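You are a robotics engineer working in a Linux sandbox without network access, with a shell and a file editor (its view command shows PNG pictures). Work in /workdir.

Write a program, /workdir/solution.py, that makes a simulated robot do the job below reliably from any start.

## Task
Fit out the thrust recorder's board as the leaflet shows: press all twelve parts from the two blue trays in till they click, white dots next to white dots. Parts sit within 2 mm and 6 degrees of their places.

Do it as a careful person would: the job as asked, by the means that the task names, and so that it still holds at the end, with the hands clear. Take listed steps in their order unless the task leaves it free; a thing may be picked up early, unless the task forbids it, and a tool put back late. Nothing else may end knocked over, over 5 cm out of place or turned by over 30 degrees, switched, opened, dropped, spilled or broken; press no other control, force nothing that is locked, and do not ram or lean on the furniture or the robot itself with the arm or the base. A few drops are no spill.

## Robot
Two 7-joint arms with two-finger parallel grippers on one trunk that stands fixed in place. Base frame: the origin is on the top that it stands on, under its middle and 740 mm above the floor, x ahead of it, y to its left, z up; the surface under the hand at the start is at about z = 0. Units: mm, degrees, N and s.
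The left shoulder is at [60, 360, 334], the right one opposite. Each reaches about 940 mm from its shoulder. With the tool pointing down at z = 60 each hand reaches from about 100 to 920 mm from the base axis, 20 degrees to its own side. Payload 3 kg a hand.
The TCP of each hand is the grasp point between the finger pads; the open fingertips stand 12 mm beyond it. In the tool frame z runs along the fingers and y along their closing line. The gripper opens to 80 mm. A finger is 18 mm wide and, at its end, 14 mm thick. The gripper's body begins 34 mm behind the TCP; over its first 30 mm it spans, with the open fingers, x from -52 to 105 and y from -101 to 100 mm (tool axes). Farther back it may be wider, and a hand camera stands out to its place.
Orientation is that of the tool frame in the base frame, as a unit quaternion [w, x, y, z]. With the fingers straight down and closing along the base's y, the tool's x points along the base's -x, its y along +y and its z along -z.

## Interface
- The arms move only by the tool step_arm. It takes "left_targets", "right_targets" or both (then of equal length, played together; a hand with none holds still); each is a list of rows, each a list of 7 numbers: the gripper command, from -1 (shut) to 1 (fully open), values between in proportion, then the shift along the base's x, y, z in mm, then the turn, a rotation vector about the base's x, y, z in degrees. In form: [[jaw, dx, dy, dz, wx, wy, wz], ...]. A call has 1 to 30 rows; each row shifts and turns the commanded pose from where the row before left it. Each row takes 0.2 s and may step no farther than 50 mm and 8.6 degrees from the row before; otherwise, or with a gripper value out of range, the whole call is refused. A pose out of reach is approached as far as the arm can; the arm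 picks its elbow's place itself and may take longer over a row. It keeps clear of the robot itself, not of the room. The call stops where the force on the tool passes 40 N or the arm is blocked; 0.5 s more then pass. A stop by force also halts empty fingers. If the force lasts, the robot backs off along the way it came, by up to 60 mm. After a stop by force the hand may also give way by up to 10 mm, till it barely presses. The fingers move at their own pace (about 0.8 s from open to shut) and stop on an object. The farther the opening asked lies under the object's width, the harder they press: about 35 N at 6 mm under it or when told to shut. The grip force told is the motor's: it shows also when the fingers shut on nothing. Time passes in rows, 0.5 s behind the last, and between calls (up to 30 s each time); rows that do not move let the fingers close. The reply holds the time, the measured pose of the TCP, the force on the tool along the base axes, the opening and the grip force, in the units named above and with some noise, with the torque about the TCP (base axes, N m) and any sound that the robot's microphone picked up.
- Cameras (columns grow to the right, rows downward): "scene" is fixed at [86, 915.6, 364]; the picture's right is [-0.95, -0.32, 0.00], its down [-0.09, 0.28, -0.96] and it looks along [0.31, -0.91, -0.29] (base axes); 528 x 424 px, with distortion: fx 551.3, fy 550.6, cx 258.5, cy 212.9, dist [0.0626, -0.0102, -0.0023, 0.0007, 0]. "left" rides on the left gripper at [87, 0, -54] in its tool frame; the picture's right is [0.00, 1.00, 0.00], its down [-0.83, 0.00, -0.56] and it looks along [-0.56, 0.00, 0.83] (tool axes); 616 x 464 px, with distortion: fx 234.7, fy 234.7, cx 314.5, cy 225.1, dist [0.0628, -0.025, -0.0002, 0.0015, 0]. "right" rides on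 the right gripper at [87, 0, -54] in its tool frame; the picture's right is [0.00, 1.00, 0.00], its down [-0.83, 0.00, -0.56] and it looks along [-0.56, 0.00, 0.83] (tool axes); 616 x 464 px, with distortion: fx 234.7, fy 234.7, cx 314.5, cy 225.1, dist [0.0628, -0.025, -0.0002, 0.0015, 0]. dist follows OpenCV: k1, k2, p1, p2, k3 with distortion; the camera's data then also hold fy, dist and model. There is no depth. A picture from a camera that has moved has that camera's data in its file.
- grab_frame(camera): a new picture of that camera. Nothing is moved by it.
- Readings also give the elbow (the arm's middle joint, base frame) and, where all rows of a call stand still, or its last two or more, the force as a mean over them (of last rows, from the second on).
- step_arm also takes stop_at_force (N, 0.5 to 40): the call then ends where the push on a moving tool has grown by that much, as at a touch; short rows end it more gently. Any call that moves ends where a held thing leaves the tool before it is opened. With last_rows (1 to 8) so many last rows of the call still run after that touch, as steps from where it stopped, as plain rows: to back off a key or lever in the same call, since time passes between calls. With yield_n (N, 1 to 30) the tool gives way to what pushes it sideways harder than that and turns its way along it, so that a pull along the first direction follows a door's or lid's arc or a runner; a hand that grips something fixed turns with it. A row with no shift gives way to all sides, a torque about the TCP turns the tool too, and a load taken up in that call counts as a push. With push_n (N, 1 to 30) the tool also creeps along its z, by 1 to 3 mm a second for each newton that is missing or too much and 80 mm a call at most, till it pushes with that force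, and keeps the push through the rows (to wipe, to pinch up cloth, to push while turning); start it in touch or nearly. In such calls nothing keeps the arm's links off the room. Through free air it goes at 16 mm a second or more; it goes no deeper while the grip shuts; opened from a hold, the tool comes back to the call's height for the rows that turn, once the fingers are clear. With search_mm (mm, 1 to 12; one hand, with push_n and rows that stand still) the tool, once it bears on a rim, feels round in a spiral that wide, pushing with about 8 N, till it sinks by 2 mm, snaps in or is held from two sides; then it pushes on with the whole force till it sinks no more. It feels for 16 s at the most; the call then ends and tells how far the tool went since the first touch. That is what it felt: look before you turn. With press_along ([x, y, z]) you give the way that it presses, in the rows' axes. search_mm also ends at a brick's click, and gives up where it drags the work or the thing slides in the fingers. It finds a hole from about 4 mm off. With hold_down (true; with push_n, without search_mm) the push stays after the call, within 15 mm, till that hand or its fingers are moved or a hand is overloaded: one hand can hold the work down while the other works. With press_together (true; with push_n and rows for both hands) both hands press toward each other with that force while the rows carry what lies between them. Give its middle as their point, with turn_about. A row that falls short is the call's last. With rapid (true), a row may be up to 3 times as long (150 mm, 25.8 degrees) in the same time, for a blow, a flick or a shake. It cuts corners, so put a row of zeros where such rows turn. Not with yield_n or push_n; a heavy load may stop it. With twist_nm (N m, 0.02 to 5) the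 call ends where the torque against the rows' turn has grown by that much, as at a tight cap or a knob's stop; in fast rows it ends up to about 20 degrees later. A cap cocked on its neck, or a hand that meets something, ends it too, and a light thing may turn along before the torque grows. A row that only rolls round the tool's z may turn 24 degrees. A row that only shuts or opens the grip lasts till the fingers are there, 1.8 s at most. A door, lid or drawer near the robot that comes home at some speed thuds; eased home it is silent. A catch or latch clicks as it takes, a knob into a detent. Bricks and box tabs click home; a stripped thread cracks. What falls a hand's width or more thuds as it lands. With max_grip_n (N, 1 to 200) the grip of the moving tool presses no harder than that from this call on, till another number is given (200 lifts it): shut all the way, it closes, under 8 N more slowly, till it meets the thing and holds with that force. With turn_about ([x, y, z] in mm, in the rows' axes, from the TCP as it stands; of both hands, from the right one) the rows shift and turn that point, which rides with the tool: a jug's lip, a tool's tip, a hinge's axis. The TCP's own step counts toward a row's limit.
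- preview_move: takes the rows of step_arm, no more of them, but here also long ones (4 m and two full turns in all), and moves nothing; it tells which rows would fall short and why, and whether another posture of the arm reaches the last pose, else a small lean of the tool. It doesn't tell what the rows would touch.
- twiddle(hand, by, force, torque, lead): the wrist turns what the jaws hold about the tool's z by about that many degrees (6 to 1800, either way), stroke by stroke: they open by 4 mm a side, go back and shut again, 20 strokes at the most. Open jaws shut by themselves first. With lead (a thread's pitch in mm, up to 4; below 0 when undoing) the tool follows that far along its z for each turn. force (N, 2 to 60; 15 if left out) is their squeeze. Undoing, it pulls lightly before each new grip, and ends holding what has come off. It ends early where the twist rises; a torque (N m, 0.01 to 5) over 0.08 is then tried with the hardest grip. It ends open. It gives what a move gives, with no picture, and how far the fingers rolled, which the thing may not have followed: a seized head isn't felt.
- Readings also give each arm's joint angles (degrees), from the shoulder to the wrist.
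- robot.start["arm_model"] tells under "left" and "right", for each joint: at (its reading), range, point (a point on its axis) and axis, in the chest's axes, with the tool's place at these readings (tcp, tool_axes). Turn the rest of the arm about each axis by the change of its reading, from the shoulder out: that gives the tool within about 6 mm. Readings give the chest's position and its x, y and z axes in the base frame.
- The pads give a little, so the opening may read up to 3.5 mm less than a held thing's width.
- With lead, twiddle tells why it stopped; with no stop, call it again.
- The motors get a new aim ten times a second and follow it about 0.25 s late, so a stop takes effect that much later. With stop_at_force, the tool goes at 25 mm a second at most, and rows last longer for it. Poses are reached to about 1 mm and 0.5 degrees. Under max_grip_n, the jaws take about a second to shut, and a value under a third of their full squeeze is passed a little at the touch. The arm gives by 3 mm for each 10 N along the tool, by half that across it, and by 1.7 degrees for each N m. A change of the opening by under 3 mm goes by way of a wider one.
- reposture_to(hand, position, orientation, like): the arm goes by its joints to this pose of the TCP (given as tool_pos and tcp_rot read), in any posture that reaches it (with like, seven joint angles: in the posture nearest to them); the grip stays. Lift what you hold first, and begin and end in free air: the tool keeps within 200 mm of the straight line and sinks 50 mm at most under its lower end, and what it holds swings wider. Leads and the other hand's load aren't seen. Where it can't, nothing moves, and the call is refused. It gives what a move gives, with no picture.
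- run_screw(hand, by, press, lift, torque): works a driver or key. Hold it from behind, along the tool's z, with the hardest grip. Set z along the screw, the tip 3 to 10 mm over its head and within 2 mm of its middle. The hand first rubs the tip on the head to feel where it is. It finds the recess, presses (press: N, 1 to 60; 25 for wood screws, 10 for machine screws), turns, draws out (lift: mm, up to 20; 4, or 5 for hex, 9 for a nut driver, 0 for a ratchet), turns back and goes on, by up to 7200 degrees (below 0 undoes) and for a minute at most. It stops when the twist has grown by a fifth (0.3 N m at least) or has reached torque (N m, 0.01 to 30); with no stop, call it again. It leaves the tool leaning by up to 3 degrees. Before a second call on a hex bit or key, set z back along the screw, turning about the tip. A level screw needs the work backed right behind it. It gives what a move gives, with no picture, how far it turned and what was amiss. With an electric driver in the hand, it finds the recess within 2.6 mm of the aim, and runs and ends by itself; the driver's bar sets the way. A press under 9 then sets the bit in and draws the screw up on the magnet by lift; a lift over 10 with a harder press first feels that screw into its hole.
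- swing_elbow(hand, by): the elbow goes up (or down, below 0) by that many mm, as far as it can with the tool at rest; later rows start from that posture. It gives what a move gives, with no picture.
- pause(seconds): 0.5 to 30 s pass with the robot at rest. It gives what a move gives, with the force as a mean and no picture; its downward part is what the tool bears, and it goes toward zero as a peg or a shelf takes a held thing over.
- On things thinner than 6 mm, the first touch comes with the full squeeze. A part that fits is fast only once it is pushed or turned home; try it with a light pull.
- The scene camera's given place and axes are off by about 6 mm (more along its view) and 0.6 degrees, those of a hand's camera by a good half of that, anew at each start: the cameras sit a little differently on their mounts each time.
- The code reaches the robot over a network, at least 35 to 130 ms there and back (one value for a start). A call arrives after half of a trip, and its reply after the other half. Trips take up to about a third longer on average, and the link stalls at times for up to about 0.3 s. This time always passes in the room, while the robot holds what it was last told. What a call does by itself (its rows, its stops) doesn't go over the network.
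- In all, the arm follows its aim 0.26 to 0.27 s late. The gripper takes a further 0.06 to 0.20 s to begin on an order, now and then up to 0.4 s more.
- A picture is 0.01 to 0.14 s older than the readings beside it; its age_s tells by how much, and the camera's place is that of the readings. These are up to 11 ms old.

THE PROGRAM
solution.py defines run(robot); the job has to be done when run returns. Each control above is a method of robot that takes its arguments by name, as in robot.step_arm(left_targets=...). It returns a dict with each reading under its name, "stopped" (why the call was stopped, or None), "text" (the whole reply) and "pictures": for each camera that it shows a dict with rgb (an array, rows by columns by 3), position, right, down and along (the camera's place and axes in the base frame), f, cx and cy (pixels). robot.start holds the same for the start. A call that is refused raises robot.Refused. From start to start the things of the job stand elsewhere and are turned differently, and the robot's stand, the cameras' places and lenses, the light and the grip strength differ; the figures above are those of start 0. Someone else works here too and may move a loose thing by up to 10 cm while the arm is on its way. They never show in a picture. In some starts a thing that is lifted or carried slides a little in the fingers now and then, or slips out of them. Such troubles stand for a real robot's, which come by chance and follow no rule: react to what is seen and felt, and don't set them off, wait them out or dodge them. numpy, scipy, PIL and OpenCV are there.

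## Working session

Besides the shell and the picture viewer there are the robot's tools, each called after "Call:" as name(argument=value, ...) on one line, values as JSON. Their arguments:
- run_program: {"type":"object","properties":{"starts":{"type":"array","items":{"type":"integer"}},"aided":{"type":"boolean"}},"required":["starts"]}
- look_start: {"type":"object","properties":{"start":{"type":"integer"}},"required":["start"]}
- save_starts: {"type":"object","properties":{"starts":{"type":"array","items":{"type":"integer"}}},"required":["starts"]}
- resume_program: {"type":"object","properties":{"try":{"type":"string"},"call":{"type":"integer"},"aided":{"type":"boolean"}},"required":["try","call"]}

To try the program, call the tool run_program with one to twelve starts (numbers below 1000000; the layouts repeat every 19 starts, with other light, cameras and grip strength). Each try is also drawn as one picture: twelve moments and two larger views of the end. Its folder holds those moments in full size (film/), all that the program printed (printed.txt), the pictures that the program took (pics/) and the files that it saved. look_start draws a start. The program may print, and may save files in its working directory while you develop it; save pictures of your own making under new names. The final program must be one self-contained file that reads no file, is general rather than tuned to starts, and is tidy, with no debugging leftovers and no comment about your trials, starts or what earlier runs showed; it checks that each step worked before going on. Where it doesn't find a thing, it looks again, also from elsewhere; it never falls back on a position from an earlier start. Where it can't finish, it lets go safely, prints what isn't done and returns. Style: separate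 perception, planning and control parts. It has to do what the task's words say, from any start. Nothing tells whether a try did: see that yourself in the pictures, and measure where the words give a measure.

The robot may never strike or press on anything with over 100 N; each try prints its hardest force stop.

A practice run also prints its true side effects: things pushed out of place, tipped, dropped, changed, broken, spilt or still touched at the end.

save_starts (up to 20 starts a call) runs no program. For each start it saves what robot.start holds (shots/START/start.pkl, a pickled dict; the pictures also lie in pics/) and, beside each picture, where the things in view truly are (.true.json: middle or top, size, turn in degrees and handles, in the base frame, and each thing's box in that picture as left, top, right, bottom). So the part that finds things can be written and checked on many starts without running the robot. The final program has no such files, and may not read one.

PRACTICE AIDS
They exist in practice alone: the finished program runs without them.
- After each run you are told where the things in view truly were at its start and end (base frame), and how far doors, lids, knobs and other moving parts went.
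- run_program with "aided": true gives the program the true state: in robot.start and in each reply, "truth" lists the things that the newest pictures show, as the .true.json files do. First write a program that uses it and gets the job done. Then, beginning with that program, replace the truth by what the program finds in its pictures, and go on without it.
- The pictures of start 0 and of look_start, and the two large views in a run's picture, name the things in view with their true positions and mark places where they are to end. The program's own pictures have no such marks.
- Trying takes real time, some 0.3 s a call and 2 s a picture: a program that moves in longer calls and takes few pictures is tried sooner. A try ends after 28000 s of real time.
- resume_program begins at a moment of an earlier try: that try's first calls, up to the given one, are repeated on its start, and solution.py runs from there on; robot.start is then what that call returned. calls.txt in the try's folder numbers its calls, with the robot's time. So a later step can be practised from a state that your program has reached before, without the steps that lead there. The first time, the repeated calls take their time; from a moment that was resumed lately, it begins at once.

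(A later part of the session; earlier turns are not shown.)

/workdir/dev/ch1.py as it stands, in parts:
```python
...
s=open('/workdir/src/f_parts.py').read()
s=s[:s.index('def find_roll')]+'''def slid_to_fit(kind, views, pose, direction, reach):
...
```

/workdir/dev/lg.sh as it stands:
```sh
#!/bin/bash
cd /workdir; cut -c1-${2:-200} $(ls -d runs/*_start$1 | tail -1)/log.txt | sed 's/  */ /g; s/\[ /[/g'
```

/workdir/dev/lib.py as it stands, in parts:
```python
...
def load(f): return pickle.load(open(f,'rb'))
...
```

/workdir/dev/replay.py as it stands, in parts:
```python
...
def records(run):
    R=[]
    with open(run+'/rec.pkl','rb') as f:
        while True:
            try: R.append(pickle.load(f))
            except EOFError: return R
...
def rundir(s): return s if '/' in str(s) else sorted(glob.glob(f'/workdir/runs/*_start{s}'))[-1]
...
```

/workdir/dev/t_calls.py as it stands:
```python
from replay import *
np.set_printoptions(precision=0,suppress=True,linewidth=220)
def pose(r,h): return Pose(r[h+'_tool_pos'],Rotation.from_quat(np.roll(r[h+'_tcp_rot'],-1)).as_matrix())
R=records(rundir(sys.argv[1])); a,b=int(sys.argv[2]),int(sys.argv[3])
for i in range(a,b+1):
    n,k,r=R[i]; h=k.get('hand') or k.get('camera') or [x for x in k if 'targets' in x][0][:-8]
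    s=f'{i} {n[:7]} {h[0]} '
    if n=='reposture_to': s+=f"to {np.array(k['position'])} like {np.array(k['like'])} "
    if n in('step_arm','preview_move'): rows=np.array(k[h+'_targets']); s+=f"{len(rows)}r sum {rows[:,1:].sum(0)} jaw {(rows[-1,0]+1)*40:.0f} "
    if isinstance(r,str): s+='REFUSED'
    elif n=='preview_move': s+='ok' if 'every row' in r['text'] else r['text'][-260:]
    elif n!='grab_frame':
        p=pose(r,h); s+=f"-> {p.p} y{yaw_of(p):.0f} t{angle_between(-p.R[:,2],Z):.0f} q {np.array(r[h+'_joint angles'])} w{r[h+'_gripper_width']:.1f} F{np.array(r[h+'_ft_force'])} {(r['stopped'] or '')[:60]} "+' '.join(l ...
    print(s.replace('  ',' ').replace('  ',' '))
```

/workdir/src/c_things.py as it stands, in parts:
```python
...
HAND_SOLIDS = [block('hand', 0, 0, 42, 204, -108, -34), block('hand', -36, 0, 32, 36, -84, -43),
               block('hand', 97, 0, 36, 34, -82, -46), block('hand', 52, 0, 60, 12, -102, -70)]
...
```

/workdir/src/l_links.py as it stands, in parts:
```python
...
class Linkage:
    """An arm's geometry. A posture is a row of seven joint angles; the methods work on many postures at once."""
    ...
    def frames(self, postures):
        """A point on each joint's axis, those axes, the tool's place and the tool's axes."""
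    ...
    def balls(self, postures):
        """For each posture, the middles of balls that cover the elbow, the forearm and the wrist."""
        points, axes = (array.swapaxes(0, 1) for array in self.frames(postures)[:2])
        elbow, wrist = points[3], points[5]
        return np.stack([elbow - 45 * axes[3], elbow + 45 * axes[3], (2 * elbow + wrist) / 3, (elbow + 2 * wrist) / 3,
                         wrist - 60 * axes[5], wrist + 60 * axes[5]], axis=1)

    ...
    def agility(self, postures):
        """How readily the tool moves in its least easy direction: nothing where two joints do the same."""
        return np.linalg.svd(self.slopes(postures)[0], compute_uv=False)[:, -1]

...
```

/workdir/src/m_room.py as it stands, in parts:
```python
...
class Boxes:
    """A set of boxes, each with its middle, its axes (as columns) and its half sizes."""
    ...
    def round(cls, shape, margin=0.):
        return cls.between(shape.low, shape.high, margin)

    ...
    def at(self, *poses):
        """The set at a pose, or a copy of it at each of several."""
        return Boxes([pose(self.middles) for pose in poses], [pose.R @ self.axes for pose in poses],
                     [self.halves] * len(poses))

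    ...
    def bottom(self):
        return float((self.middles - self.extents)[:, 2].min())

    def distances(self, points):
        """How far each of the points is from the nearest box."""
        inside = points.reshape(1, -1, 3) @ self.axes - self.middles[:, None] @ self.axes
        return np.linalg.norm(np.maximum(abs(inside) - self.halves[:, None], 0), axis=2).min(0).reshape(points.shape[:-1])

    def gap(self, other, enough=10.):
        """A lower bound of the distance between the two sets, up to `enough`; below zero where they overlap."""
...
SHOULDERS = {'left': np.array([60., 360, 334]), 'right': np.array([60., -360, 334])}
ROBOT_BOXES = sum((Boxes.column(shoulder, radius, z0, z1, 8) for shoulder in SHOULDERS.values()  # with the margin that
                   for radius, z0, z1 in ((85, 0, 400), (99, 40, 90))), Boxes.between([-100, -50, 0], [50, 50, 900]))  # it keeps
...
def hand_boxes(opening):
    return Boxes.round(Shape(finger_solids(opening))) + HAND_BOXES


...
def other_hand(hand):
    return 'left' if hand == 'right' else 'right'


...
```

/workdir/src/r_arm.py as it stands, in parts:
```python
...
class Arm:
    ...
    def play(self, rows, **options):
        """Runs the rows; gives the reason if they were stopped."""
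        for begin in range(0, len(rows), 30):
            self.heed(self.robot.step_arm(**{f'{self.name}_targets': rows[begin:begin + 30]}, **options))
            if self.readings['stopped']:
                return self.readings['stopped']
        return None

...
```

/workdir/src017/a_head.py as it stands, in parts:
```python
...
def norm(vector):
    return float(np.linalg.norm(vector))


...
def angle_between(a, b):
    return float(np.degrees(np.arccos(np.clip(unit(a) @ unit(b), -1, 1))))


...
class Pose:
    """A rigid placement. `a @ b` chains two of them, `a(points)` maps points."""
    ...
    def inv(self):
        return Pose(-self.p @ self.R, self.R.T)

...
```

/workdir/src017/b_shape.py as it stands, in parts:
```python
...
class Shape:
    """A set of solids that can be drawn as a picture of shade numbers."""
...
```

```bash
cd /workdir/dev; export OMP_NUM_THREADS=1; cat > t_ref2.py <<'E'
from lib import *
np.set_printoptions(precision=0,suppress=True,linewidth=220)
D=pickle.load(open('swings.pkl','rb')); F=[]
for d in D:
    L=Linkage(d['model'][d['h']],Pose(*d['chest'])); Q=np.linspace(d['q0'],d['q1'],40); pts,axes,pl,tn=L.frames(Q)
    a,b=pl[0],pl[-1]; u=np.clip((pl-a)@(b-a)/max(1e-6,(b-a)@(b-a)),0,1); stray=np.linalg.norm(pl-a-u[:,None]*(b-a),axis=1).max()
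    sink=min(a[2],b[2])-pl[:,2].min()
    # hand boxes to forearm axis points
    fore=pts[:,3][:,None]+np.linspace(0,.8,9)[None,:,None]*(pts[:,5]-pts[:,3])[:,None]
    local=np.einsum('nkj,nji->nki',fore-pl[:,None],tn); hb=Boxes.round(Shape(HAND_SOLIDS))
    df=hb.distances(local).min()
    sh=SHOULDERS[d['h']]; col=np.array([[sh[0],sh[1],z] for z in range(0,400,30)]+[[s[0],s[1],z] for s in [SHOULDERS[other_hand(d['h'])]] for z in range(0,400,30)])
    dc=hb.distances(np.einsum('nkj,nji->nki',col[None]-pl[:,None],tn)).min()
    dl=min(np.linalg.norm((L.balls(Q)-s)[...,:2],axis=-1)[:,2:].min() for s in SHOULDERS.values())
    F.append([d['ok'],stray,sink,df,dc,dl,abs(d['q1']-d['q0'])[6],abs(d['q1']-d['q0'])[4],abs(d['q1']-d['q0']).max(),min(a[2],b[2]),pl[:,2].min()])
F=np.array(F); np.save('swf.npy',F)
for j,n in enumerate('stray sink fore col linkcol dq7 dq5 dmax zlow zmin'.split(),1):
    print(n,'ok ',np.percentile(F[F[:,0]==1,j],[0,1,5,50,95,99,100]),'  no',np.percentile(F[F[:,0]==0,j],[0,5,25,50,75,95,100]))
E
python3 t_ref2.py
```

```text
stray ok  [  0.   0.   2.  23. 134. 161. 169.]   no [  0.   3.   7.  17.  65. 131. 155.]
sink ok  [ 0.  0.  0.  0.  6. 18. 39.]   no [ 0.  0.  0.  0.  5. 21. 29.]
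fore ok  [ 86.  87.  87. 130. 172. 179. 194.]   no [ 74. 119. 144. 161. 166. 172. 194.]
col ok  [ 66.  84. 112. 268. 361. 384. 460.]   no [ 29.  54. 121. 194. 240. 289. 323.]
linkcol ok  [  0.   1.   1. 126. 251. 286. 344.]   no [  2.  65. 135. 163. 194. 218. 247.]
dq7 ok  [  0.   1.   3.  24. 131. 171. 261.]   no [  0.   8.  44. 105. 187. 209. 232.]
dq5 ok  [  0.   0.   0.  12.  78. 101. 158.]   no [  0.   4.  29.  86. 117. 148. 171.]
dmax ok  [  9.  15.  19.  45. 131. 171. 261.]   no [ 22.  43.  72. 147. 187. 209. 232.]
zlow ok  [-37.  15.  50. 110. 405. 463. 540.]   no [-31.  33. 109. 110. 110. 200. 319.]
zmin ok  [-37.  15.  50. 110. 405. 463. 540.]   no [-31.  33.  94. 108. 110. 196. 318.]
```

```bash
cd /workdir/dev; export OMP_NUM_THREADS=1; cat > t_ref2.py <<'E'
from lib import *
np.set_printoptions(precision=0,suppress=True,linewidth=220)
D=pickle.load(open('swings.pkl','rb')); F=[]
for d in D:
    L=Linkage(d['model'][d['h']],Pose(*d['chest'])); Q=np.linspace(d['q0'],d['q1'],40); pts,axes,pl,tn=L.frames(Q)
    R=Rotation.from_matrix(tn); tot=np.degrees((R[1:]*R[:-1].inv()).magnitude().sum()); direct=np.degrees((R[-1]*R[0].inv()).magnitude())
    tilt=np.degrees(np.arccos(-tn[:,2,2])); 
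    body=np.array([hand_boxes(80).at(Pose(p,t)).gap(ROBOT_BOXES,80.) for p,t in zip(pl[::3],tn[::3])]).min()
    dq=d['q1']-d['q0']
    F.append([d['ok'],tot,direct,tot-direct,tilt.max()-max(tilt[0],tilt[-1]),body,abs(dq).sum(),norm(dq),abs(dq[6]),abs(dq[4])+abs(dq[6])])
F=np.array(F); np.save('swf2.npy',F); ok=F[:,0]==1
for j,n in enumerate('tot direct extra tiltup body l1 l2 dq7 dq57'.split(),1):
    print(n,'ok ',np.percentile(F[ok,j],[0,1,5,50,95,99,100]),'  no',np.percentile(F[~ok,j],[0,5,25,50,75,95,100]))
for lo in range(120,340,20):
    m=(F[:,1]>=lo)&(F[:,1]<lo+20); print('tot',lo,m.sum(),(m&~ok).sum())
for lo in range(-10,80,10):
    m=(F[:,5]>=lo)&(F[:,5]<lo+10)&(F[:,1]<170); print('body',lo,m.sum(),(m&~ok).sum())
E
python3 t_ref2.py
```

```text
tot ok  [  0.   0.   1.  37. 138. 184. 308.]   no [  9.  22.  58.  83. 110. 218. 226.]
direct ok  [  0.   0.   0.  36. 132. 177. 180.]   no [  9.  17.  49.  69. 100. 146. 180.]
extra ok  [  0.   0.   0.   1.  10.  41. 255.]   no [ 0.  0.  2.  9. 18. 73. 90.]
tiltup ok  [nan nan nan nan nan nan nan]   no [nan nan nan nan nan nan nan]
body ok  [-57.  -7.  16.  80.  80.  80.  80.]   no [-56. -35.  16.  67.  80.  80.  80.]
l1 ok  [ 30.  50.  59. 151. 351. 411. 535.]   no [ 68. 113. 190. 335. 392. 504. 622.]
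l2 ok  [ 13.  25.  29.  69. 174. 204. 267.]   no [ 31.  56.  96. 192. 219. 267. 281.]
dq7 ok  [  0.   1.   3.  24. 131. 171. 261.]   no [  0.   8.  44. 105. 187. 209. 232.]
dq57 ok  [  0.   2.   5.  40. 195. 237. 318.]   no [  5.  36.  73. 233. 289. 330. 376.]
tot 120 68 11
tot 140 33 0
tot 160 38 6
tot 180 29 3
tot 200 15 5
tot 220 8 4
tot 240 1 0
tot 260 0 0
tot 280 0 0
tot 300 1 0
tot 320 0 0
body -10 21 2
body 0 45 7
body 10 65 5
body 20 84 0
body 30 88 18
body 40 54 1
body 50 68 2
body 60 57 12
body 70 70 5/workdir/dev/t_ref2.py:7: RuntimeWarning: invalid value encountered in arccos
  tilt=np.degrees(np.arccos(-tn[:,2,2]));
```

```bash
cd /workdir/dev; export OMP_NUM_THREADS=1; cat > t_ref3.py <<'E'
from lib import *
np.set_printoptions(precision=0,suppress=True,linewidth=220)
D=pickle.load(open('swings.pkl','rb')); F=np.load('swf2.npy'); G=np.load('swf.npy'); n=0
for d,f,g in zip(D,F,G):
    if f[9]>225:
        L=Linkage(d['model'][d['h']],Pose(*d['chest'])); Q=np.linspace(d['q0'],d['q1'],21); pts,axes,pl,tn=L.frames(Q)
        line=np.linspace(pl[0],pl[-1],21); hb=[hand_boxes(20).at(Pose(p,t)).bottom() for p,t in zip(pl,tn)]
        s=f"{'OK' if d['ok'] else 'NO'} {d['run']} {d['i']} {d['q0']} {d['q1']} z {pl[[0,-1],2]} zmin {pl[:,2].min():.0f} zmax {pl[:,2].max():.0f} stray {g[1]:.0f} tstray {np.linalg.norm(pl-line,axis=1).max():.0f} bottom {min(hb):.0f} dt {d['dt']:.1f}"+(f" off {abs(d['q']-d['q1']).max():.0f}" if d['ok'] else '')
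        if not d['ok']:
            n+=1
            if n%3!=1: continue
        print(s)
E
python3 t_ref3.py | sed 's/  */ /g; s/\. / /g;s/\.\]/]/g'
```

```text
NO 57 724 [ 35 4 6 146 98 32 -138] [ 55 17 1 134 -1 29 52] z [160 110] zmin 110 zmax 160 stray 7 tstray 7 bottom 98 dt 0.0
OK 57 729 [ 35 -3 6 148 90 32 -129] [ 55 6 1 132 -0 42 52] z [201 200] zmin 198 zmax 202 stray 8 tstray 18 bottom 147 dt 5.2 off 1
OK 57 769 [ 16 -3 11 164 2 19 8] [ 39 8 3 144 99 32 -138] z [111 146] zmin 111 zmax 146 stray 8 tstray 19 bottom 95 dt 4.4 off 2
NO 57 795 [ 34 4 8 146 99 31 -138] [ 49 0 1 160 1 20 54] z [159 110] zmin 110 zmax 159 stray 9 tstray 15 bottom 98 dt 0.0
OK 57 800 [ 34 -2 8 148 92 31 -128] [ 49 -16 1 158 1 37 54] z [200 200] zmin 199 zmax 201 stray 16 tstray 18 bottom 148 dt 5.1 off 0
OK 58 88 [ 49 16 5 137 31 26 81] [ 57 16 2 135 -1 29 -123] z [109 110] zmin 109 zmax 110 stray 0 tstray 2 bottom 93 dt 5.6 off 3
OK 58 1019 [ 35 5 5 146 96 34 -140] [ 56 22 4 126 -3 32 -1] z [157 110] zmin 110 zmax 157 stray 5 tstray 5 bottom 98 dt 4.2 off 1
NO 59 1381 [ 22 -6 44 166 12 19 9] [ 37 8 6 144 98 31 -138] z [109 146] zmin 109 zmax 146 stray 11 tstray 18 bottom 95 dt 0.0
NO 59 1582 [ 34 4 8 146 99 30 -138] [ 50 1 0 159 0 20 50] z [157 110] zmin 110 zmax 157 stray 9 tstray 15 bottom 98 dt 0.0
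OK 59 1587 [ 34 -2 8 148 92 31 -128] [ 50 -15 0 158 0 37 50] z [199 200] zmin 199 zmax 200 stray 16 tstray 18 bottom 147 dt 5.1 off 0
NO 60 955 [ 65 11 1 140 -6 64 -2] [ 14 13 12 149 113 80 -164] z [111 200] zmin 108 zmax 200 stray 53 tstray 112 bottom 56 dt 0.0
NO 60 960 [ 64 -1 2 139 -6 77 -3] [ 14 13 12 149 113 80 -164] z [202 200] zmin 180 zmax 202 stray 59 tstray 116 bottom 83 dt 0.0
OK 60 965 [ 63 -11 4 130 -5 96 -6] [ 14 -10 13 153 113 76 -145] z [329 330] zmin 303 zmax 332 stray 78 tstray 122 bottom 213 dt 4.7 off 1
OK 60 970 [ 2 -36 -0 102 -0 114 2] [ 8 10 -4 155 94 90 -166] z [660 200] zmin 200 zmax 660 stray 63 tstray 75 bottom 82 dt 4.8 off 1
OK 60 980 [ 6 10 -2 154 93 90 -166] [ 2 -36 -0 102 -0 113 2] z [198 660] zmin 198 zmax 660 stray 63 tstray 75 bottom 81 dt 4.8 off 0
OK 60 1428 [-16 10 83 159 -26 22 9] [ 39 8 3 144 99 31 -138] z [110 146] zmin 103 zmax 146 stray 22 tstray 26 bottom 84 dt 5.5 off 3
NO 60 1456 [ 33 4 8 146 98 32 -138] [ 62 -3 -26 164 -4 19 33] z [158 110] zmin 110 zmax 158 stray 12 tstray 23 bottom 98 dt 0.0
OK 60 1461 [ 33 -2 8 148 91 32 -128] [ 58 -22 -24 162 -14 39 40] z [199 200] zmin 199 zmax 205 stray 9 tstray 9 bottom 146 dt 4.8 off 1
OK 62 474 [ 35 5 6 146 92 31 -133] [55 40 1 95 -1 46 77] z [157 110] zmin 110 zmax 159 stray 19 tstray 27 bottom 98 dt 5.9 off 0
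OK 62 1082 [ 46 17 2 134 -0 29 5] [ 37 8 6 144 98 31 -138] z [111 146] zmin 111 zmax 146 stray 10 tstray 10 bottom 94 dt 4.1 off 2
NO 64 897 [ 35 4 5 146 95 33 -136] [ 60 22 2 125 -2 33 73] z [158 110] zmin 110 zmax 158 stray 2 tstray 4 bottom 98 dt 0.0
NO 64 902 [ 35 -2 6 148 88 34 -127] [ 60 12 3 124 -1 44 73] z [200 200] zmin 199 zmax 203 stray 5 tstray 17 bottom 147 dt 0.0
OK 64 907 [ 35 -19 4 148 65 40 -100] [ 60 2 3 116 -0 62 72] z [330 330] zmin 329 zmax 335 stray 5 tstray 21 bottom 278 dt 4.9 off 5
NO 65 429 [ 35 4 8 146 93 29 -131] [ 32 3 -0 156 -0 21 37] z [159 110] zmin 110 zmax 159 stray 3 tstray 12 bottom 98 dt 0.0
OK 65 434 [ 34 -2 8 148 85 30 -122] [ 32 -12 -0 154 -0 38 37] z [199 200] zmin 199 zmax 201 stray 5 tstray 11 bottom 153 dt 4.5 off 2
NO 65 853 [ 5 15 64 150 -31 26 43] [ 39 8 3 144 98 32 -138] z [112 146] zmin 101 zmax 146 stray 24 tstray 27 bottom 83 dt 0.0
NO 65 856 [ 5 15 64 150 -31 26 43] [ 40 -1 3 146 89 31 -126] z [112 200] zmin 108 zmax 200 stray 32 tstray 34 bottom 93 dt 0.0
OK 65 859 [ 5 15 64 150 -31 26 43] [ 37 -18 3 146 65 37 -98] z [112 330] zmin 112 zmax 330 stray 56 tstray 58 bottom 100 dt 6.1 off 2
NO 65 1006 [ 36 4 6 146 98 30 -136] [ 59 23 4 124 -3 33 61] z [160 110] zmin 110 zmax 160 stray 5 tstray 7 bottom 98 dt 0.0
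OK 65 1011 [ 36 -3 6 148 90 30 -126] [ 59 13 5 123 -2 44 60] z [201 200] zmin 200 zmax 206 stray 7 tstray 21 bottom 150 dt 5.2 off 1
OK 66 844 [ 11 -6 1 169 -0 18 12] [ 56 16 -52 145 -152 -27 -146] z [110 110] zmin 105 zmax 124 stray 100 tstray 113 bottom 89 dt 4.6 off 4
NO 66 855 [ 60 17 -56 146 -148 -28 -151] [ -0 -3 44 163 6 19 -54] z [109 110] zmin 98 zmax 125 stray 77 tstray 121 bottom 82 dt 0.0
NO 66 858 [ 60 17 -56 146 -148 -28 -151] [ 7 -24 39 160 23 40 -67] z [109 200] zmin 107 zmax 217 stray 126 tstray 155 bottom 92 dt 0.0
NO 66 864 [ 60 17 -56 146 -148 -28 -151] [ 81 -9 -18 171 -9 18 -21] z [109 110] zmin 105 zmax 122 stray 112 tstray 127 bottom 89 dt 0.0
OK 66 866 [ 60 17 -56 146 -148 -28 -151] [ 116 22 -60 143 -141 -32 110] z [109 110] zmin 109 zmax 110 stray 32 tstray 32 bottom 97 dt 10.4 off 2
OK 68 913 [ 49 16 3 136 -1 28 -8] [ 36 8 6 144 99 31 -139] z [109 144] zmin 109 zmax 144 stray 9 tstray 9 bottom 92 dt 3.9 off 2
OK 68 1231 [68 47 6 82 -6 52 51] [ 37 8 5 144 98 31 -138] z [110 147] zmin 110 zmax 154 stray 32 tstray 44 bottom 95 dt 5.3 off 1
NO 70 930 [ 58 2 11 158 0 20 66] [ 14 9 29 143 97 28 -138] z [109 148] zmin 109 zmax 148 stray 7 tstray 10 bottom 96 dt 0.0
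NO 70 933 [ 58 2 11 158 0 20 66] [ 13 -1 29 146 89 32 -126] z [109 200] zmin 109 zmax 200 stray 7 tstray 11 bottom 97 dt 0.0
OK 70 934 [ 58 2 11 158 0 20 66] [ 35 -18 6 146 65 38 -99] z [109 330] zmin 109 zmax 330 stray 20 tstray 21 bottom 97 dt 6.8 off 1
OK 74 436 [ -7 -8 34 169 14 18 -76] [ -16 21 49 139 148 -31 -207] z [109 110] zmin 108 zmax 130 stray 105 tstray 107 bottom 93 dt 4.1 off 5
NO 74 454 [ -35 18 71 152 141 -28 -195] [ 14 21 43 136 -28 31 11] z [109 110] zmin 105 zmax 138 stray 134 tstray 148 bottom 88 dt 0.0
NO 74 457 [ -35 18 71 152 141 -28 -195] [ 3 6 57 136 -7 41 -3] z [109 200] zmin 108 zmax 200 stray 133 tstray 149 bottom 93 dt 0.0
OK 75 530 [ 58 15 -42 153 108 95 -207] [ 2 -36 -0 102 -0 113 2] z [199 660] zmin 199 zmax 660 stray 80 tstray 88 bottom 103 dt 5.7 off 0
OK 75 837 [ 76 -17 -46 155 -102 13 27] [ 45 -8 24 170 11 18 -92] z [227 110] zmin 110 zmax 227 stray 43 tstray 43 bottom 98 dt 4.7 off 2
NO 75 912 [ 42 -8 28 170 12 18 -92] [ 67 18 -65 149 -144 -28 44] z [110 110] zmin 98 zmax 121 stray 118 tstray 140 bottom 81 dt 0.0
OK 75 1039 [-26 -11 1 169 -13 41 -14] [ -0 10 -50 151 -161 -24 113] z [111 110] zmin 104 zmax 119 stray 117 tstray 127 bottom 89 dt 4.1 off 13
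OK 75 1206 [-30 -9 -4 166 -3 42 -2] [ 0 10 -51 151 -161 -24 112] z [111 110] zmin 104 zmax 119 stray 119 tstray 128 bottom 89 dt 4.3 off 13
OK 75 1213 [ 14 14 -68 152 -149 -26 99] [-41 -9 9 168 -7 54 -7] z [111 110] zmin 93 zmax 111 stray 118 tstray 133 bottom 74 dt 4.0 off 2
OK 75 1258 [ 64 14 4 138 -2 28 -5] [ 37 8 6 144 98 31 -138] z [112 147] zmin 112 zmax 147 stray 3 tstray 6 bottom 95 dt 3.9 off 2
```

```bash
cd /workdir/dev; export OMP_NUM_THREADS=1; cat > t_ref4.py <<'E'
from lib import *
np.set_printoptions(precision=0,suppress=True,linewidth=220)
D=pickle.load(open('swings.pkl','rb')); F=np.load('swf2.npy'); out=[]
for d,f in zip(D,F):
    L=Linkage(d['model'][d['h']],Pose(*d['chest'])); Q=np.linspace(d['q0'],d['q1'],21); pts,axes,pl,tn=L.frames(Q)
    R=Rotation.from_matrix(tn); v=(R[-1]*R[0].inv()).as_rotvec(); S=Rotation.from_rotvec(np.linspace(0,1,21)[:,None]*v)*R[0]
    odev=np.degrees((R*S.inv()).magnitude()).max(); zdev=max(angle_between(a[:,2],b[:,2]) for a,b in zip(tn,S.as_matrix()))
    tilt=np.array([angle_between(a[:,2],-Z) for a in tn])
    out.append([d['ok'],f[5],odev,zdev,tilt.max()-max(tilt[0],tilt[-1]),L.agility(Q).min()*100,L.agility(Q[-1:])[0]*100,d['w'], L.play(Q[-1:])[0]])
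O=np.array(out); np.save('swf4.npy',O); m=(O[:,1]>75); ok=O[:,0]==1
for j,n in enumerate('body odev zdev tiltup agil agilend w play'.split(),1):
    print(n,'ok ',np.percentile(O[ok&m,j],[0,1,5,50,95,99,100]),'  no',np.percentile(O[~ok&m,j],[0,5,25,50,75,95,100]))
print((~ok&m).sum())
R=records=None
E
python3 t_ref4.py; python3 - <<'E'
from replay import *
R=records(rundir(57)); print(R[724][1],R[724][2]); print(R[729][2]['text'])
E
```

```text
body ok  [75. 77. 80. 80. 80. 80. 80.]   no [79. 79. 80. 80. 80. 80. 80.]
odev ok  [  0.   0.   0.   2.  28. 177. 180.]   no [  2.   8.  16.  20.  33. 180. 180.]
zdev ok  [ 0.  0.  0.  1. 18. 26. 70.]   no [ 0.  6. 14. 19. 25. 33. 63.]
tiltup ok  [ 0.  0.  0.  0.  3.  6. 22.]   no [ 0.  0.  0.  0.  0. 25. 28.]
agil ok  [ 1.  8. 15. 38. 47. 47. 48.]   no [ 1.  1.  7. 21. 27. 32. 38.]
agilend ok  [ 7. 13. 22. 38. 48. 49. 49.]   no [13. 17. 20. 25. 34. 42. 49.]
w ok  [ 0.  0.  0. 25. 80. 80. 80.]   no [ 4. 14. 18. 20. 20. 25. 27.]
play ok  [ 1.  4. 12. 44. 64. 81. 84.]   no [ 2.  4. 11. 18. 30. 46. 50.]
47
{'hand': 'left', 'position': [350.5579949036438, -70.38807988087365, 109.9999999984085], 'orientation': [0.0007020868354334834, 0.03628406926809865, 0.999340474799786, 0.0012604833840976243], 'like': [55.3890094418741, 17.157293563505466, 0.5761260150032463, 133.58534691157925, -0.6576917261850653, 29.327599809222235, 52.33355948642665]} it found no way there; nothing moved
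t: 1016.4
left_tool_pos: [350.5, -69.9, 199.5]
left_tcp_rot: [-0.002, 0.037, 0.999, 0.0]
left_ft_force: [-0.2, 0.2, -0.5]
left_torque: [0.01, -0.01, 0.02]
left_gripper_width: 20.1
left_gripper_force: 22.8
left_joint angles: [55.9, 6.0, 0.0, 132.5, 0.2, 41.7, 51.5]
left_elbow: [123.6, 263.9, 639.2]
right_tool_pos: [349.9, -350.3, 660.2]
right_tcp_rot: [-0.003, 0.0, 1.0, 0.001]
right_ft_force: [0.3, -0.2, 0.1]
right_torque: [0.03, 0.02, -0.01]
right_gripper_width: 33.1
right_gripper_force: 0.1
right_joint angles: [2.0, -35.5, -0.1, 102.1, 0.0, 113.7, 2.0]
right_elbow: [-53.0, -363.4, 635.4]
chest position: [-0.1, -0.0, 334.1]
chest axes: [[1.0, 0.0, 0.0], [0.0, 1.0, 0.0], [0.0, 0.0, 1.0]]
```

```bash
cd /workdir; dev/lg.sh 66 170 | sed -n '/===== BUZZER/,$p' | grep -v "follow_board\|^ [a-z]" | head -42; cd dev; python3 t_calls.py 66 1015 1033 | cut -c1-220
```

```text
 998 ===== BUZZER t=1361 cpu=322
1004 recognise 1v knob [311.8 -172.3 11.4] y10 up[-0. -0. 1.] low4.1 s3.9 m0.90 TRUE d[-0.2 -0.3 -0.6] dyaw 178 tilt 0 
1010 recognise 2v knob [311.9 -172.2 10.9] y17 up[-0. -0. 1.] low3.6 s1.5 m0.99 TRUE d[-0.1 -0.2 -1.1] dyaw -175 tilt 0 
1023 recognise 1v knob [0.4 -44.4 16.4] y-101 up[-0.3 0.9 0.2] low6.5 s5.5 m0.01 
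1026 recognise 2v knob [-5. -48.1 25.3] y-104 up[-0.3 1. 0.1] low16.1 s5.3 m0.07 
1030 try_travel NO right [245.4 347.2 59.4] y30 t20 
1032 try_travel NO right [253.2 317.8 59.4] y0 t20 
1032 try_travel NO right [262. 356.8 85.7] y30 t0 
1032 try_travel NO right [245.4 288.4 59.4] y-30 t20 
1032 try_travel NO right [272.4 317.8 85.7] y0 t0 
1032 try_travel NO right [194.5 239.9 85.7] y-90 t0 
1032 try_travel NO right [194.5 260.4 99.4] y-90 t20 
1032 try_travel NO right [244.2 346.5 99.4] y30 t20 
1032 try_travel NO right [262. 278.8 85.7] y-30 t0 
1032 try_travel NO right [350. -350. 660.] y0 t0 
1032 try_travel NO right [400. -350. 570.] y0 t0 
1032 try_travel NO right [430. -350. 470.] y0 t0 
1032 !!! SETBACK in find the right hand finds no way aside
1032 try_travel NO right [350. -350. 660.] y0 t0 
1032 try_travel NO right [400. -350. 570.] y0 t0 
1032 try_travel NO right [430. -350. 470.] y0 t0 
1032 !!! SETBACK in make_safe the right hand finds no way aside
1032 try_travel NO right [350. -350. 660.] y0 t0 
1032 try_travel NO right [400. -350. 570.] y0 t0 
1032 try_travel NO right [430. -350. 470.] y0 t0 
1032 !!! SETBACK in make_safe the right hand finds no way aside
1032 try_travel NO right [350. -350. 660.] y0 t0 
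1032 try_travel NO right [400. -350. 570.] y0 t0 
1032 try_travel NO right [430. -350. 470.] y0 t0 
1032 !!! SETBACK in make_safe the right hand finds no way aside
1032 try_travel NO right [350. -350. 660.] y0 t0 
1032 try_travel NO right [400. -350. 570.] y0 t0 
1032 try_travel NO right [430. -350. 470.] y0 t0 
1032 !!! SETBACK in make_safe the right hand finds no way aside
1032 try_travel NO right [350. -350. 660.] y0 t0 
1032 try_travel NO right [400. -350. 570.] y0 t0 
1032 try_travel NO right [430. -350. 470.] y0 t0 
1032 !!! SETBACK in make_safe the right hand finds no way aside
1032 try_travel NO right [350. -350. 660.] y0 t0 
1032 try_travel NO right [400. -350. 570.] y0 t0 
1032 try_travel NO right [430. -350. 470.] y0 t0 
1032 !!! SETBACK in make_safe the right hand finds no way aside
1015 step_ar r 5r sum [ 0. 0. 91. 0. 0. 0.] jaw 23 -> [ 312. -177. 200.] y-240 t12 q [ 36. -30. -5. 170. 15. 40. -100.] w23.2 F[-0. -0. -0.] 
1016 preview r 1r sum [ 0. 0. 130. 0. 0. 0.] jaw 23 ok
1017 step_ar r 5r sum [ 0. 0. 130. 0. 0. 0.] jaw 23 -> [ 312. -176. 330.] y-240 t12 q [ 32. -44. -2. 159. 11. 66. -94.] w23.2 F[0. 0. 0.] 
1018 repostu r to [ 96. -185. 274.] like [ 96. -45. -3. 165. -13. 92. -73.] -> [ 96. -186. 274.] y-195 t34 q [ 94. -45. -2. 166. -13. 92. -74.] w23.2 F[ 0. -1. 0.] 
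1019 repostu r to [-101. -118. 330.] like [141. -40. 2. 157. -31. 80. -57.] -> [-102. -118. 330.] y-150 t35 q [138. -41. 5. 158. -29. 79. -58.] w23.2 F[-0. 0. -0.] 
1020 preview r 1r sum [ 1. 0. -269. -0. -0. -0.] jaw 23 ok
1021 step_ar r 8r sum [ 1. 0. -269. -0. -0. -0.] jaw 23 -> [ -98. -118. 62.] y-150 t35 q [127. 6. 7. 163. -62. 40. -17.] w23.2 F[ 1. -1. -0.] 
1022 step_ar r 3r sum [-3. -0. -1. 0. -0. 0.] jaw 23 -> [-102. -118. 61.] y-150 t35 q [127. 7. 8. 162. -62. 40. -17.] w23.2 F[-1. 0. 0.] 
1023 grab_fr r 
1024 preview r 1r sum [-55. -20. -7. 4. -14. -30.] jaw 23 ok
1025 step_ar r 7r sum [-55. -20. -7. 4. -14. -30.] jaw 23 -> [-158. -138. 53.] y-180 t50 q [135. 22. 12. 141. -32. 66. -7.] w23.2 F[-1. 0. 0.] 
1026 grab_fr r 
1027 preview r 1r sum [ 0. 0. 57. 0. 0. 0.] jaw 23 ok
1028 step_ar r 4r sum [ 0. 0. 57. 0. 0. 0.] jaw 23 -> [-158. -138. 111.] y-180 t50 q [133. 13. 14. 143. -28. 73. -11.] w23.2 F[-0. -0. 1.] 
1029 preview r 1r sum [ 0. 0. 89. 0. 0. 0.] jaw 23 ok
1030 step_ar r 4r sum [ 0. 0. 89. 0. 0. 0.] jaw 23 -> [-158. -136. 199.] y-180 t50 q [132. -1. 17. 143. -24. 84. -19.] w23.2 F[-0. -0. -0.] 
1031 preview r 1r sum [ 0. 0. 131. 0. 0. 0.] jaw 23 ok
1032 step_ar r 5r sum [ 0. 0. 131. 0. 0. 0.] jaw 23 -> [-158. -136. 328.] y-180 t50 q [135. -14. 14. 136. -21. 101. -28.] w23.2 F[-1. -0. 1.] 
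1033 step_ar r 2r sum [0. 0. 0. 0. 0. 0.] jaw 25 -> [-158. -136. 328.] y-180 t50 q [135. -14. 14. 136. -21. 101. -28.] w25.4 F[-0. 0. 0.] 
```

```bash
cd /workdir; dev/lg.sh 60 200 | sed -n '/===== BUZZER/,/===== DISPLAY/p' | grep -v "follow_board\|^ [a-z]\|REFUSED\|note_all" | head -90
```

```text
 821 ===== BUZZER t=1123 cpu=250
 828 recognise 1v buzzer [412. 234.9 16.7] y136 up[-0. -0. 1.] low9.3 s4.2 m0.18 TRUE d[0. -0.1 4.7] dyaw 0 tilt 0 
 831 recognise 2v buzzer [412.2 234.8 11.3] y136 up[0. -0. 1.] low3.8 s3.6 m0.19 TRUE d[0.2 -0.2 -0.7] dyaw 0 tilt 0 
 837 pick left [409.2 234.7 22.7] y1 t0 in part [2.1 2.1 18.5] open 22 cost 0.8
 838 refit 3v [-0.1 0.2 -0.1 0.6] s3.9 TRUE d[0.2 -0. -0.5] dyaw 1 tilt 0 
 843 ease_in short 0.4 off [0.7 0.2 -0.4] F [0.8 0.2 -0.2] 
 845 grip w 12.7/14.0 F [-0.1 -0.3 0.6] 
 852 fit_grip [-0.5 -0. 0. -0. 0.1 0.6] marks [10, 162] TRUE d[-0.7 -0.1 -0. ] dyaw 29 tilt 0 
 868 press False h4.2 [297.5 -74.3 38.8] y-218 t0 6.5/-1 5.1/0 4.6/4 4.4/4 4.3/6 4.2/12 4.2/12 4.2/15 4.2/16 4.2/20 4.4/5 side [1.4 0. ] F [1. 0.] 
 869 is_held_down False [-0.4 0.4 -0.3] 
 873 fit_grip [-0. -0.1 0. -0. 0.1 0.4] marks [20, 40] TRUE d[-1. 0.4 -0.5] dyaw 29 tilt 0 
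 885 press False h3.5 [297.3 -74.3 38.9] y-218 t0 6.6/-0 5.2/-0 4.5/1 4.3/2 4.2/5 4.1/8 4.0/11 3.9/15 3.9/19 3.5/22 3.9/8 side [2.4 0.7] F [-0. -1.] 
 886 is_held_down False [-0.3 -0.1 0.2] 
 887 !!! SETBACK in seat the buzzer does not go in as it is held
 893 fit_grip [-0.7 -0. 0. 0. -0. 0.4] marks [-59, -42] TRUE d[-1.7 -0.2 0.1] dyaw 29 tilt 2 
 895 stop row 8 (left hand): TOUCH
 897 put_down [210. -66. 7.] 
 903 make_safe done 
 936 ===== BUZZER t=1260 cpu=280
 940 recognise 1v buzzer [212.7 -61.1 22.1] y158 up[-0. 0. -1.] low14.7 s5.7 m0.02 TRUE d[-0.3 1.9 16.1] dyaw 177 tilt 37 
 943 recognise 2v buzzer [213.2 -59.4 10.9] y163 up[-0. -0.6 -0.8] low0.9 s5.1 m0.07 TRUE d[0.2 3.6 4.9] dyaw -178 tilt 37 
 943 recognise 2v terminal plug [170.8 -12.4 6.5] y7 up[-0. 1. -0.] low0.7 s3.3 m0.04 TRUE d[-0.2 0.6 0.5] dyaw 0 tilt 90 
 946 pick right [214.7 -53.5 19.3] y73 t36 in part [0. 0. -3.] open 22 cost 0.0
 947 refit 3v [0.1 0.1 0.1 -0.3] s5.0 TRUE d[0.3 3.7 4.9] dyaw -178 tilt 37 
 949 ease_in short 0.2 off [0.2 0.2 -0.2] F [0.6 0.7 -0.1] 
 951 grip w 12.4/14.0 F [-0.2 0.4 0.7] 
 952 hand_over [400. 0. 200.] [400. 22.5 200. ] y-90 t90
 968 fit_grip [-1.9 0.3 0. 0. 0.4 -1.9] marks [0, 0] TRUE d[-1.9 0.7 -5.1] dyaw -179 tilt 87 
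 978 fit_offered [-0.5 -0.7 -1.4 -3.6 -1.9 -4.2] facing -70 dot 6 TRUE d[-0.7 -4.9 -0. ] dyaw 177 tilt 87 
 978 !!! SETBACK in hand_over the buzzer does not show its dot to the left hand
 983 !!! SETBACK in swing the right hand did not get where it was sent (out of reach)
 988 fit_grip [1.9 -0.3 0. 0. 0. -0.1] marks [0, 0] TRUE d[-0.5 -0.2 -5. ] dyaw -169 tilt 3 
 990 stop row 5 (right hand): TOUCH
 992 put_down [212. -68. 13.] 
 999 make_safe done 
1031 swing [2. -2. 1. 133. 2. 84. 2.] off [15. -0. -15. -0. -0. 0. 0.] 
1034 ===== BUZZER t=1385 cpu=310
1041 recognise 1v knob [248.7 -406.9 11.7] y9 up[0. -0. 1.] low4.4 s5.2 m0.83 TRUE d[0.7 -0.9 -0.3] dyaw 168 tilt 0 
1044 recognise 2v knob [248.6 -406.7 11.4] y13 up[-0. 0. 1.] low4.1 s2.6 m0.87 TRUE d[0.6 -0.7 -0.6] dyaw 172 tilt 0 (5s)
1050 recognise 1v buzzer [205.4 -59.7 7.2] y-140 up[0.8 0.6 0. ] low0.3 s5.9 m0.09 TRUE d[0.4 0.3 0.2] dyaw 180 tilt 90 
1056 recognise 2v buzzer [205.3 -60.1 7.3] y40 up[-0. -1. -0.] low0.5 s5.4 m0.05 TRUE d[0.3 -0.1 0.3] dyaw 0 tilt 90 (4s)
1056 recognise 2v terminal plug [170.9 -12.7 6.6] y8 up[0. 1. -0.] low0.8 s4.8 m0.08 TRUE d[-0.1 0.3 0.6] dyaw 1 tilt 90 (4s)
1063 pick right [210.1 -65.8 14.5] y-230 t0 in part [-0. -7. 0.] open 22 cost 0.0
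1064 refit 3v [-0.1 0.2 0.1 -0.4] s4.9 TRUE d[0.3 0.1 0.6] dyaw -0 tilt 90 
1070 ease_in short -1.5 off [0.5 -0.5 1.5] F [-0.4 0.1 0.2] 
1072 grip w 12.5/14.0 F [-0.3 -0.4 0. ] 
1073 hand_over [400. 0. 140.] [400. 15.9 155.9] y-90 t45
1079 fit_grip [-1.1 -0. 0. -0. 0.1 -0.3] marks [0, 0] TRUE d[-0.6 -0.1 -0.7] dyaw 1 tilt 45 
1088 fit_offered [-0.2 1.3 0. -0.3 1. 0.2] facing 1 dot 734 TRUE d[-0. 2.3 0.9] dyaw 2 tilt 45 
1094 ease_in short -0.6 off [-1.3 0.4 0.6] F [0. 0.6 0. ] 
1096 grip w 12.5/14.0 F [-0.2 -0.3 0.1] 
1106 fit_grip [2. -0.2 0. 0. 0.2 0.1] marks [236, -55] TRUE d[2.3 -0.1 -2.3] dyaw 3 tilt 1 
1128 press False h-1.9 [290.9 -72. 41.9] y-175 t0 6.5/1 6.2/3 3.8/0 1.7/1 1.6/3 1.5/6 1.5/8 1.5/7 1.5/9 1.3/14 0.4/14 -0.8/12 -1.6/15 -1.9/15 -2.0/18 -1.9/23 -1.5/5 side [-0.4 3.3] F [-3. -3.] 
1129 is_held_down False [-0.2 -0.3 0.9] 
1133 fit_grip [6.5 -0. 0. 0. -0.1 -0.2] marks [-245, -224] TRUE d[9.4 -0. 0.1] dyaw 8 tilt 3 
1136 fit_grip [0. -0.2 -0. 0.1 -0.2 -0.1] marks [-250, -268] TRUE d[9.5 -1. 0.3] dyaw 7 tilt 4 
1155 press False h-2.8 [282.7 -72.7 41.6] y-175 t0 7.9/-1 7.0/-0 5.7/1 4.1/1 2.7/-0 1.8/-0 0.7/-0 -1.3/0 -2.2/1 -2.4/3 -2.5/6 -2.7/7 -2.4/12 -2.9/15 -2.9/17 -2.8/20 -2.6/8 side [0.8 3.6] F [-1. -1.] 
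1156 is_held_down False [-0.8 -0.1 3.2] 
1160 fit_grip [0. -0.2 -0. 0.1 -0.1 -0.5] marks [-255, -252] TRUE d[9.7 -0.5 -0.3] dyaw 8 tilt 4 
1181 stop row 3 (left hand): the force on the tool passed its limit at 40 N (the readings are from after the stop)
1182 press False h-3.9 [285.8 -72.8 41.5] y-175 t1 6.8/-1 5.6/-1 4.3/0 2.6/-0 1.2/-0 0.3/-0 -0.3/1 -0.8/4 -0.9/7 -1.0/10 -1.7/13 -2.2/14 -2.7/16 -3.0/16 -3.5/19 -3.9/0 0.1/0 side [-1.9 2.5] F [0. -
1183 is_held_down False [-0.3 -0.5 -0.3] 
1184 !!! SETBACK in seat the buzzer does not go in as it is held
1187 fit_grip [-0.5 0.2 0. 0.1 0.2 -0. ] marks [-255, -224] TRUE d[7.8 -0.3 1.9] dyaw 9 tilt 25 
1189 stop row 8 (left hand): TOUCH
1191 put_down [211. -87. 5.] 
1197 make_safe done 
1231 ===== BUZZER t=1645 cpu=357
1235 recognise 1v buzzer [204.5 -94.1 12.7] y-34 up[0. -0. 1.] low5.3 s5.9 m0.00 TRUE d[-1.5 -1.1 6.7] dyaw 15 tilt 37 
1239 recognise 2v buzzer [205.6 -92.6 4.7] y-38 up[0.2 0.3 0.9] low-2.9 s5.5 m0.11 TRUE d[-0.4 0.4 -1.3] dyaw 11 tilt 37 
1249 pick left [201.9 -94.5 17.4] y-157 t22 in part [0. 0. 18.5] open 22 cost 0.0
1250 refit 1v [0.2 -0.1 -0. 1.6] s3.6 TRUE d[-0.1 0.3 1.1] dyaw 12 tilt 37 
1256 ease_in short -0.5 off [-0.9 -0.6 0.2] F [0. 0.2 0.1] 
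1257 stop row 1 (left hand): the force on the tool passed its limit at 40 N (the readings are from after the stop)
1258 grip w 12.5/14.0 F [-0.6 0.2 5.5] 
1266 fit_grip [1. -0.4 0. 0.1 0.3 -0. ] marks [-145, 48] TRUE d[-2. -0.1 -2.6] dyaw 18 tilt 17 
1285 press False h1.1 [292.4 -71.4 40.2] y-204 t0 6.5/0 6.5/2 6.3/5 3.9/1 3.4/3 3.1/6 3.0/9 2.9/11 2.5/12 2.3/14 1.8/15 1.5/17 1.1/19 1.6/2 side [3.4 1.9] F [4. -1.] 
1286 is_held_down False [5.7 0. -0.5] 
1290 fit_grip [1.6 0.2 0. 0. 0.2 0.5] marks [-18, 182] TRUE d[0.9 -0.5 -1.4] dyaw 18 tilt 6 
1302 heard: snap
1304 press True h1.2 [290.7 -71.9 40.3] y-203 t0 6.8/-0 5.5/0 4.8/0 3.9/3 2.3/2 1.5/3 1.2/7 1.2/9 1.2/4 side [0.5 -0.8] F [-3. -3.] 
1307 refit 1v [-0.4 0.5 0. -11.5] s0.4 TRUE d[-0.3 0.8 0.3] dyaw 6 tilt 0 
1313 refit 1v [-0.3 -0.1 0. -8.9] s1.4 TRUE d[-0.3 0.4 0.4] dyaw 8 tilt 0 
1319 refit 1v [0.3 -0.3 -0. -11.6] s1.5 TRUE d[0. -0. 0.1] dyaw 6 tilt 0 
1319 sees_seated NO (5s)
1340 press False h0.1 [293.6 -71.8 46.6] y-84 t0 7.2/1 6.4/0 4.8/0 3.5/0 2.2/0 1.2/0 0.4/2 0.4/7 0.4/8 0.4/12 0.3/17 0.3/16 0.1/20 0.2/6 side [-0.1 0.5] F [10. -3.] 
1341 push_home (False, np.float64(0.10532762640030313)) 
1341 ===== DISPLAY t=1799 cpu=375
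```

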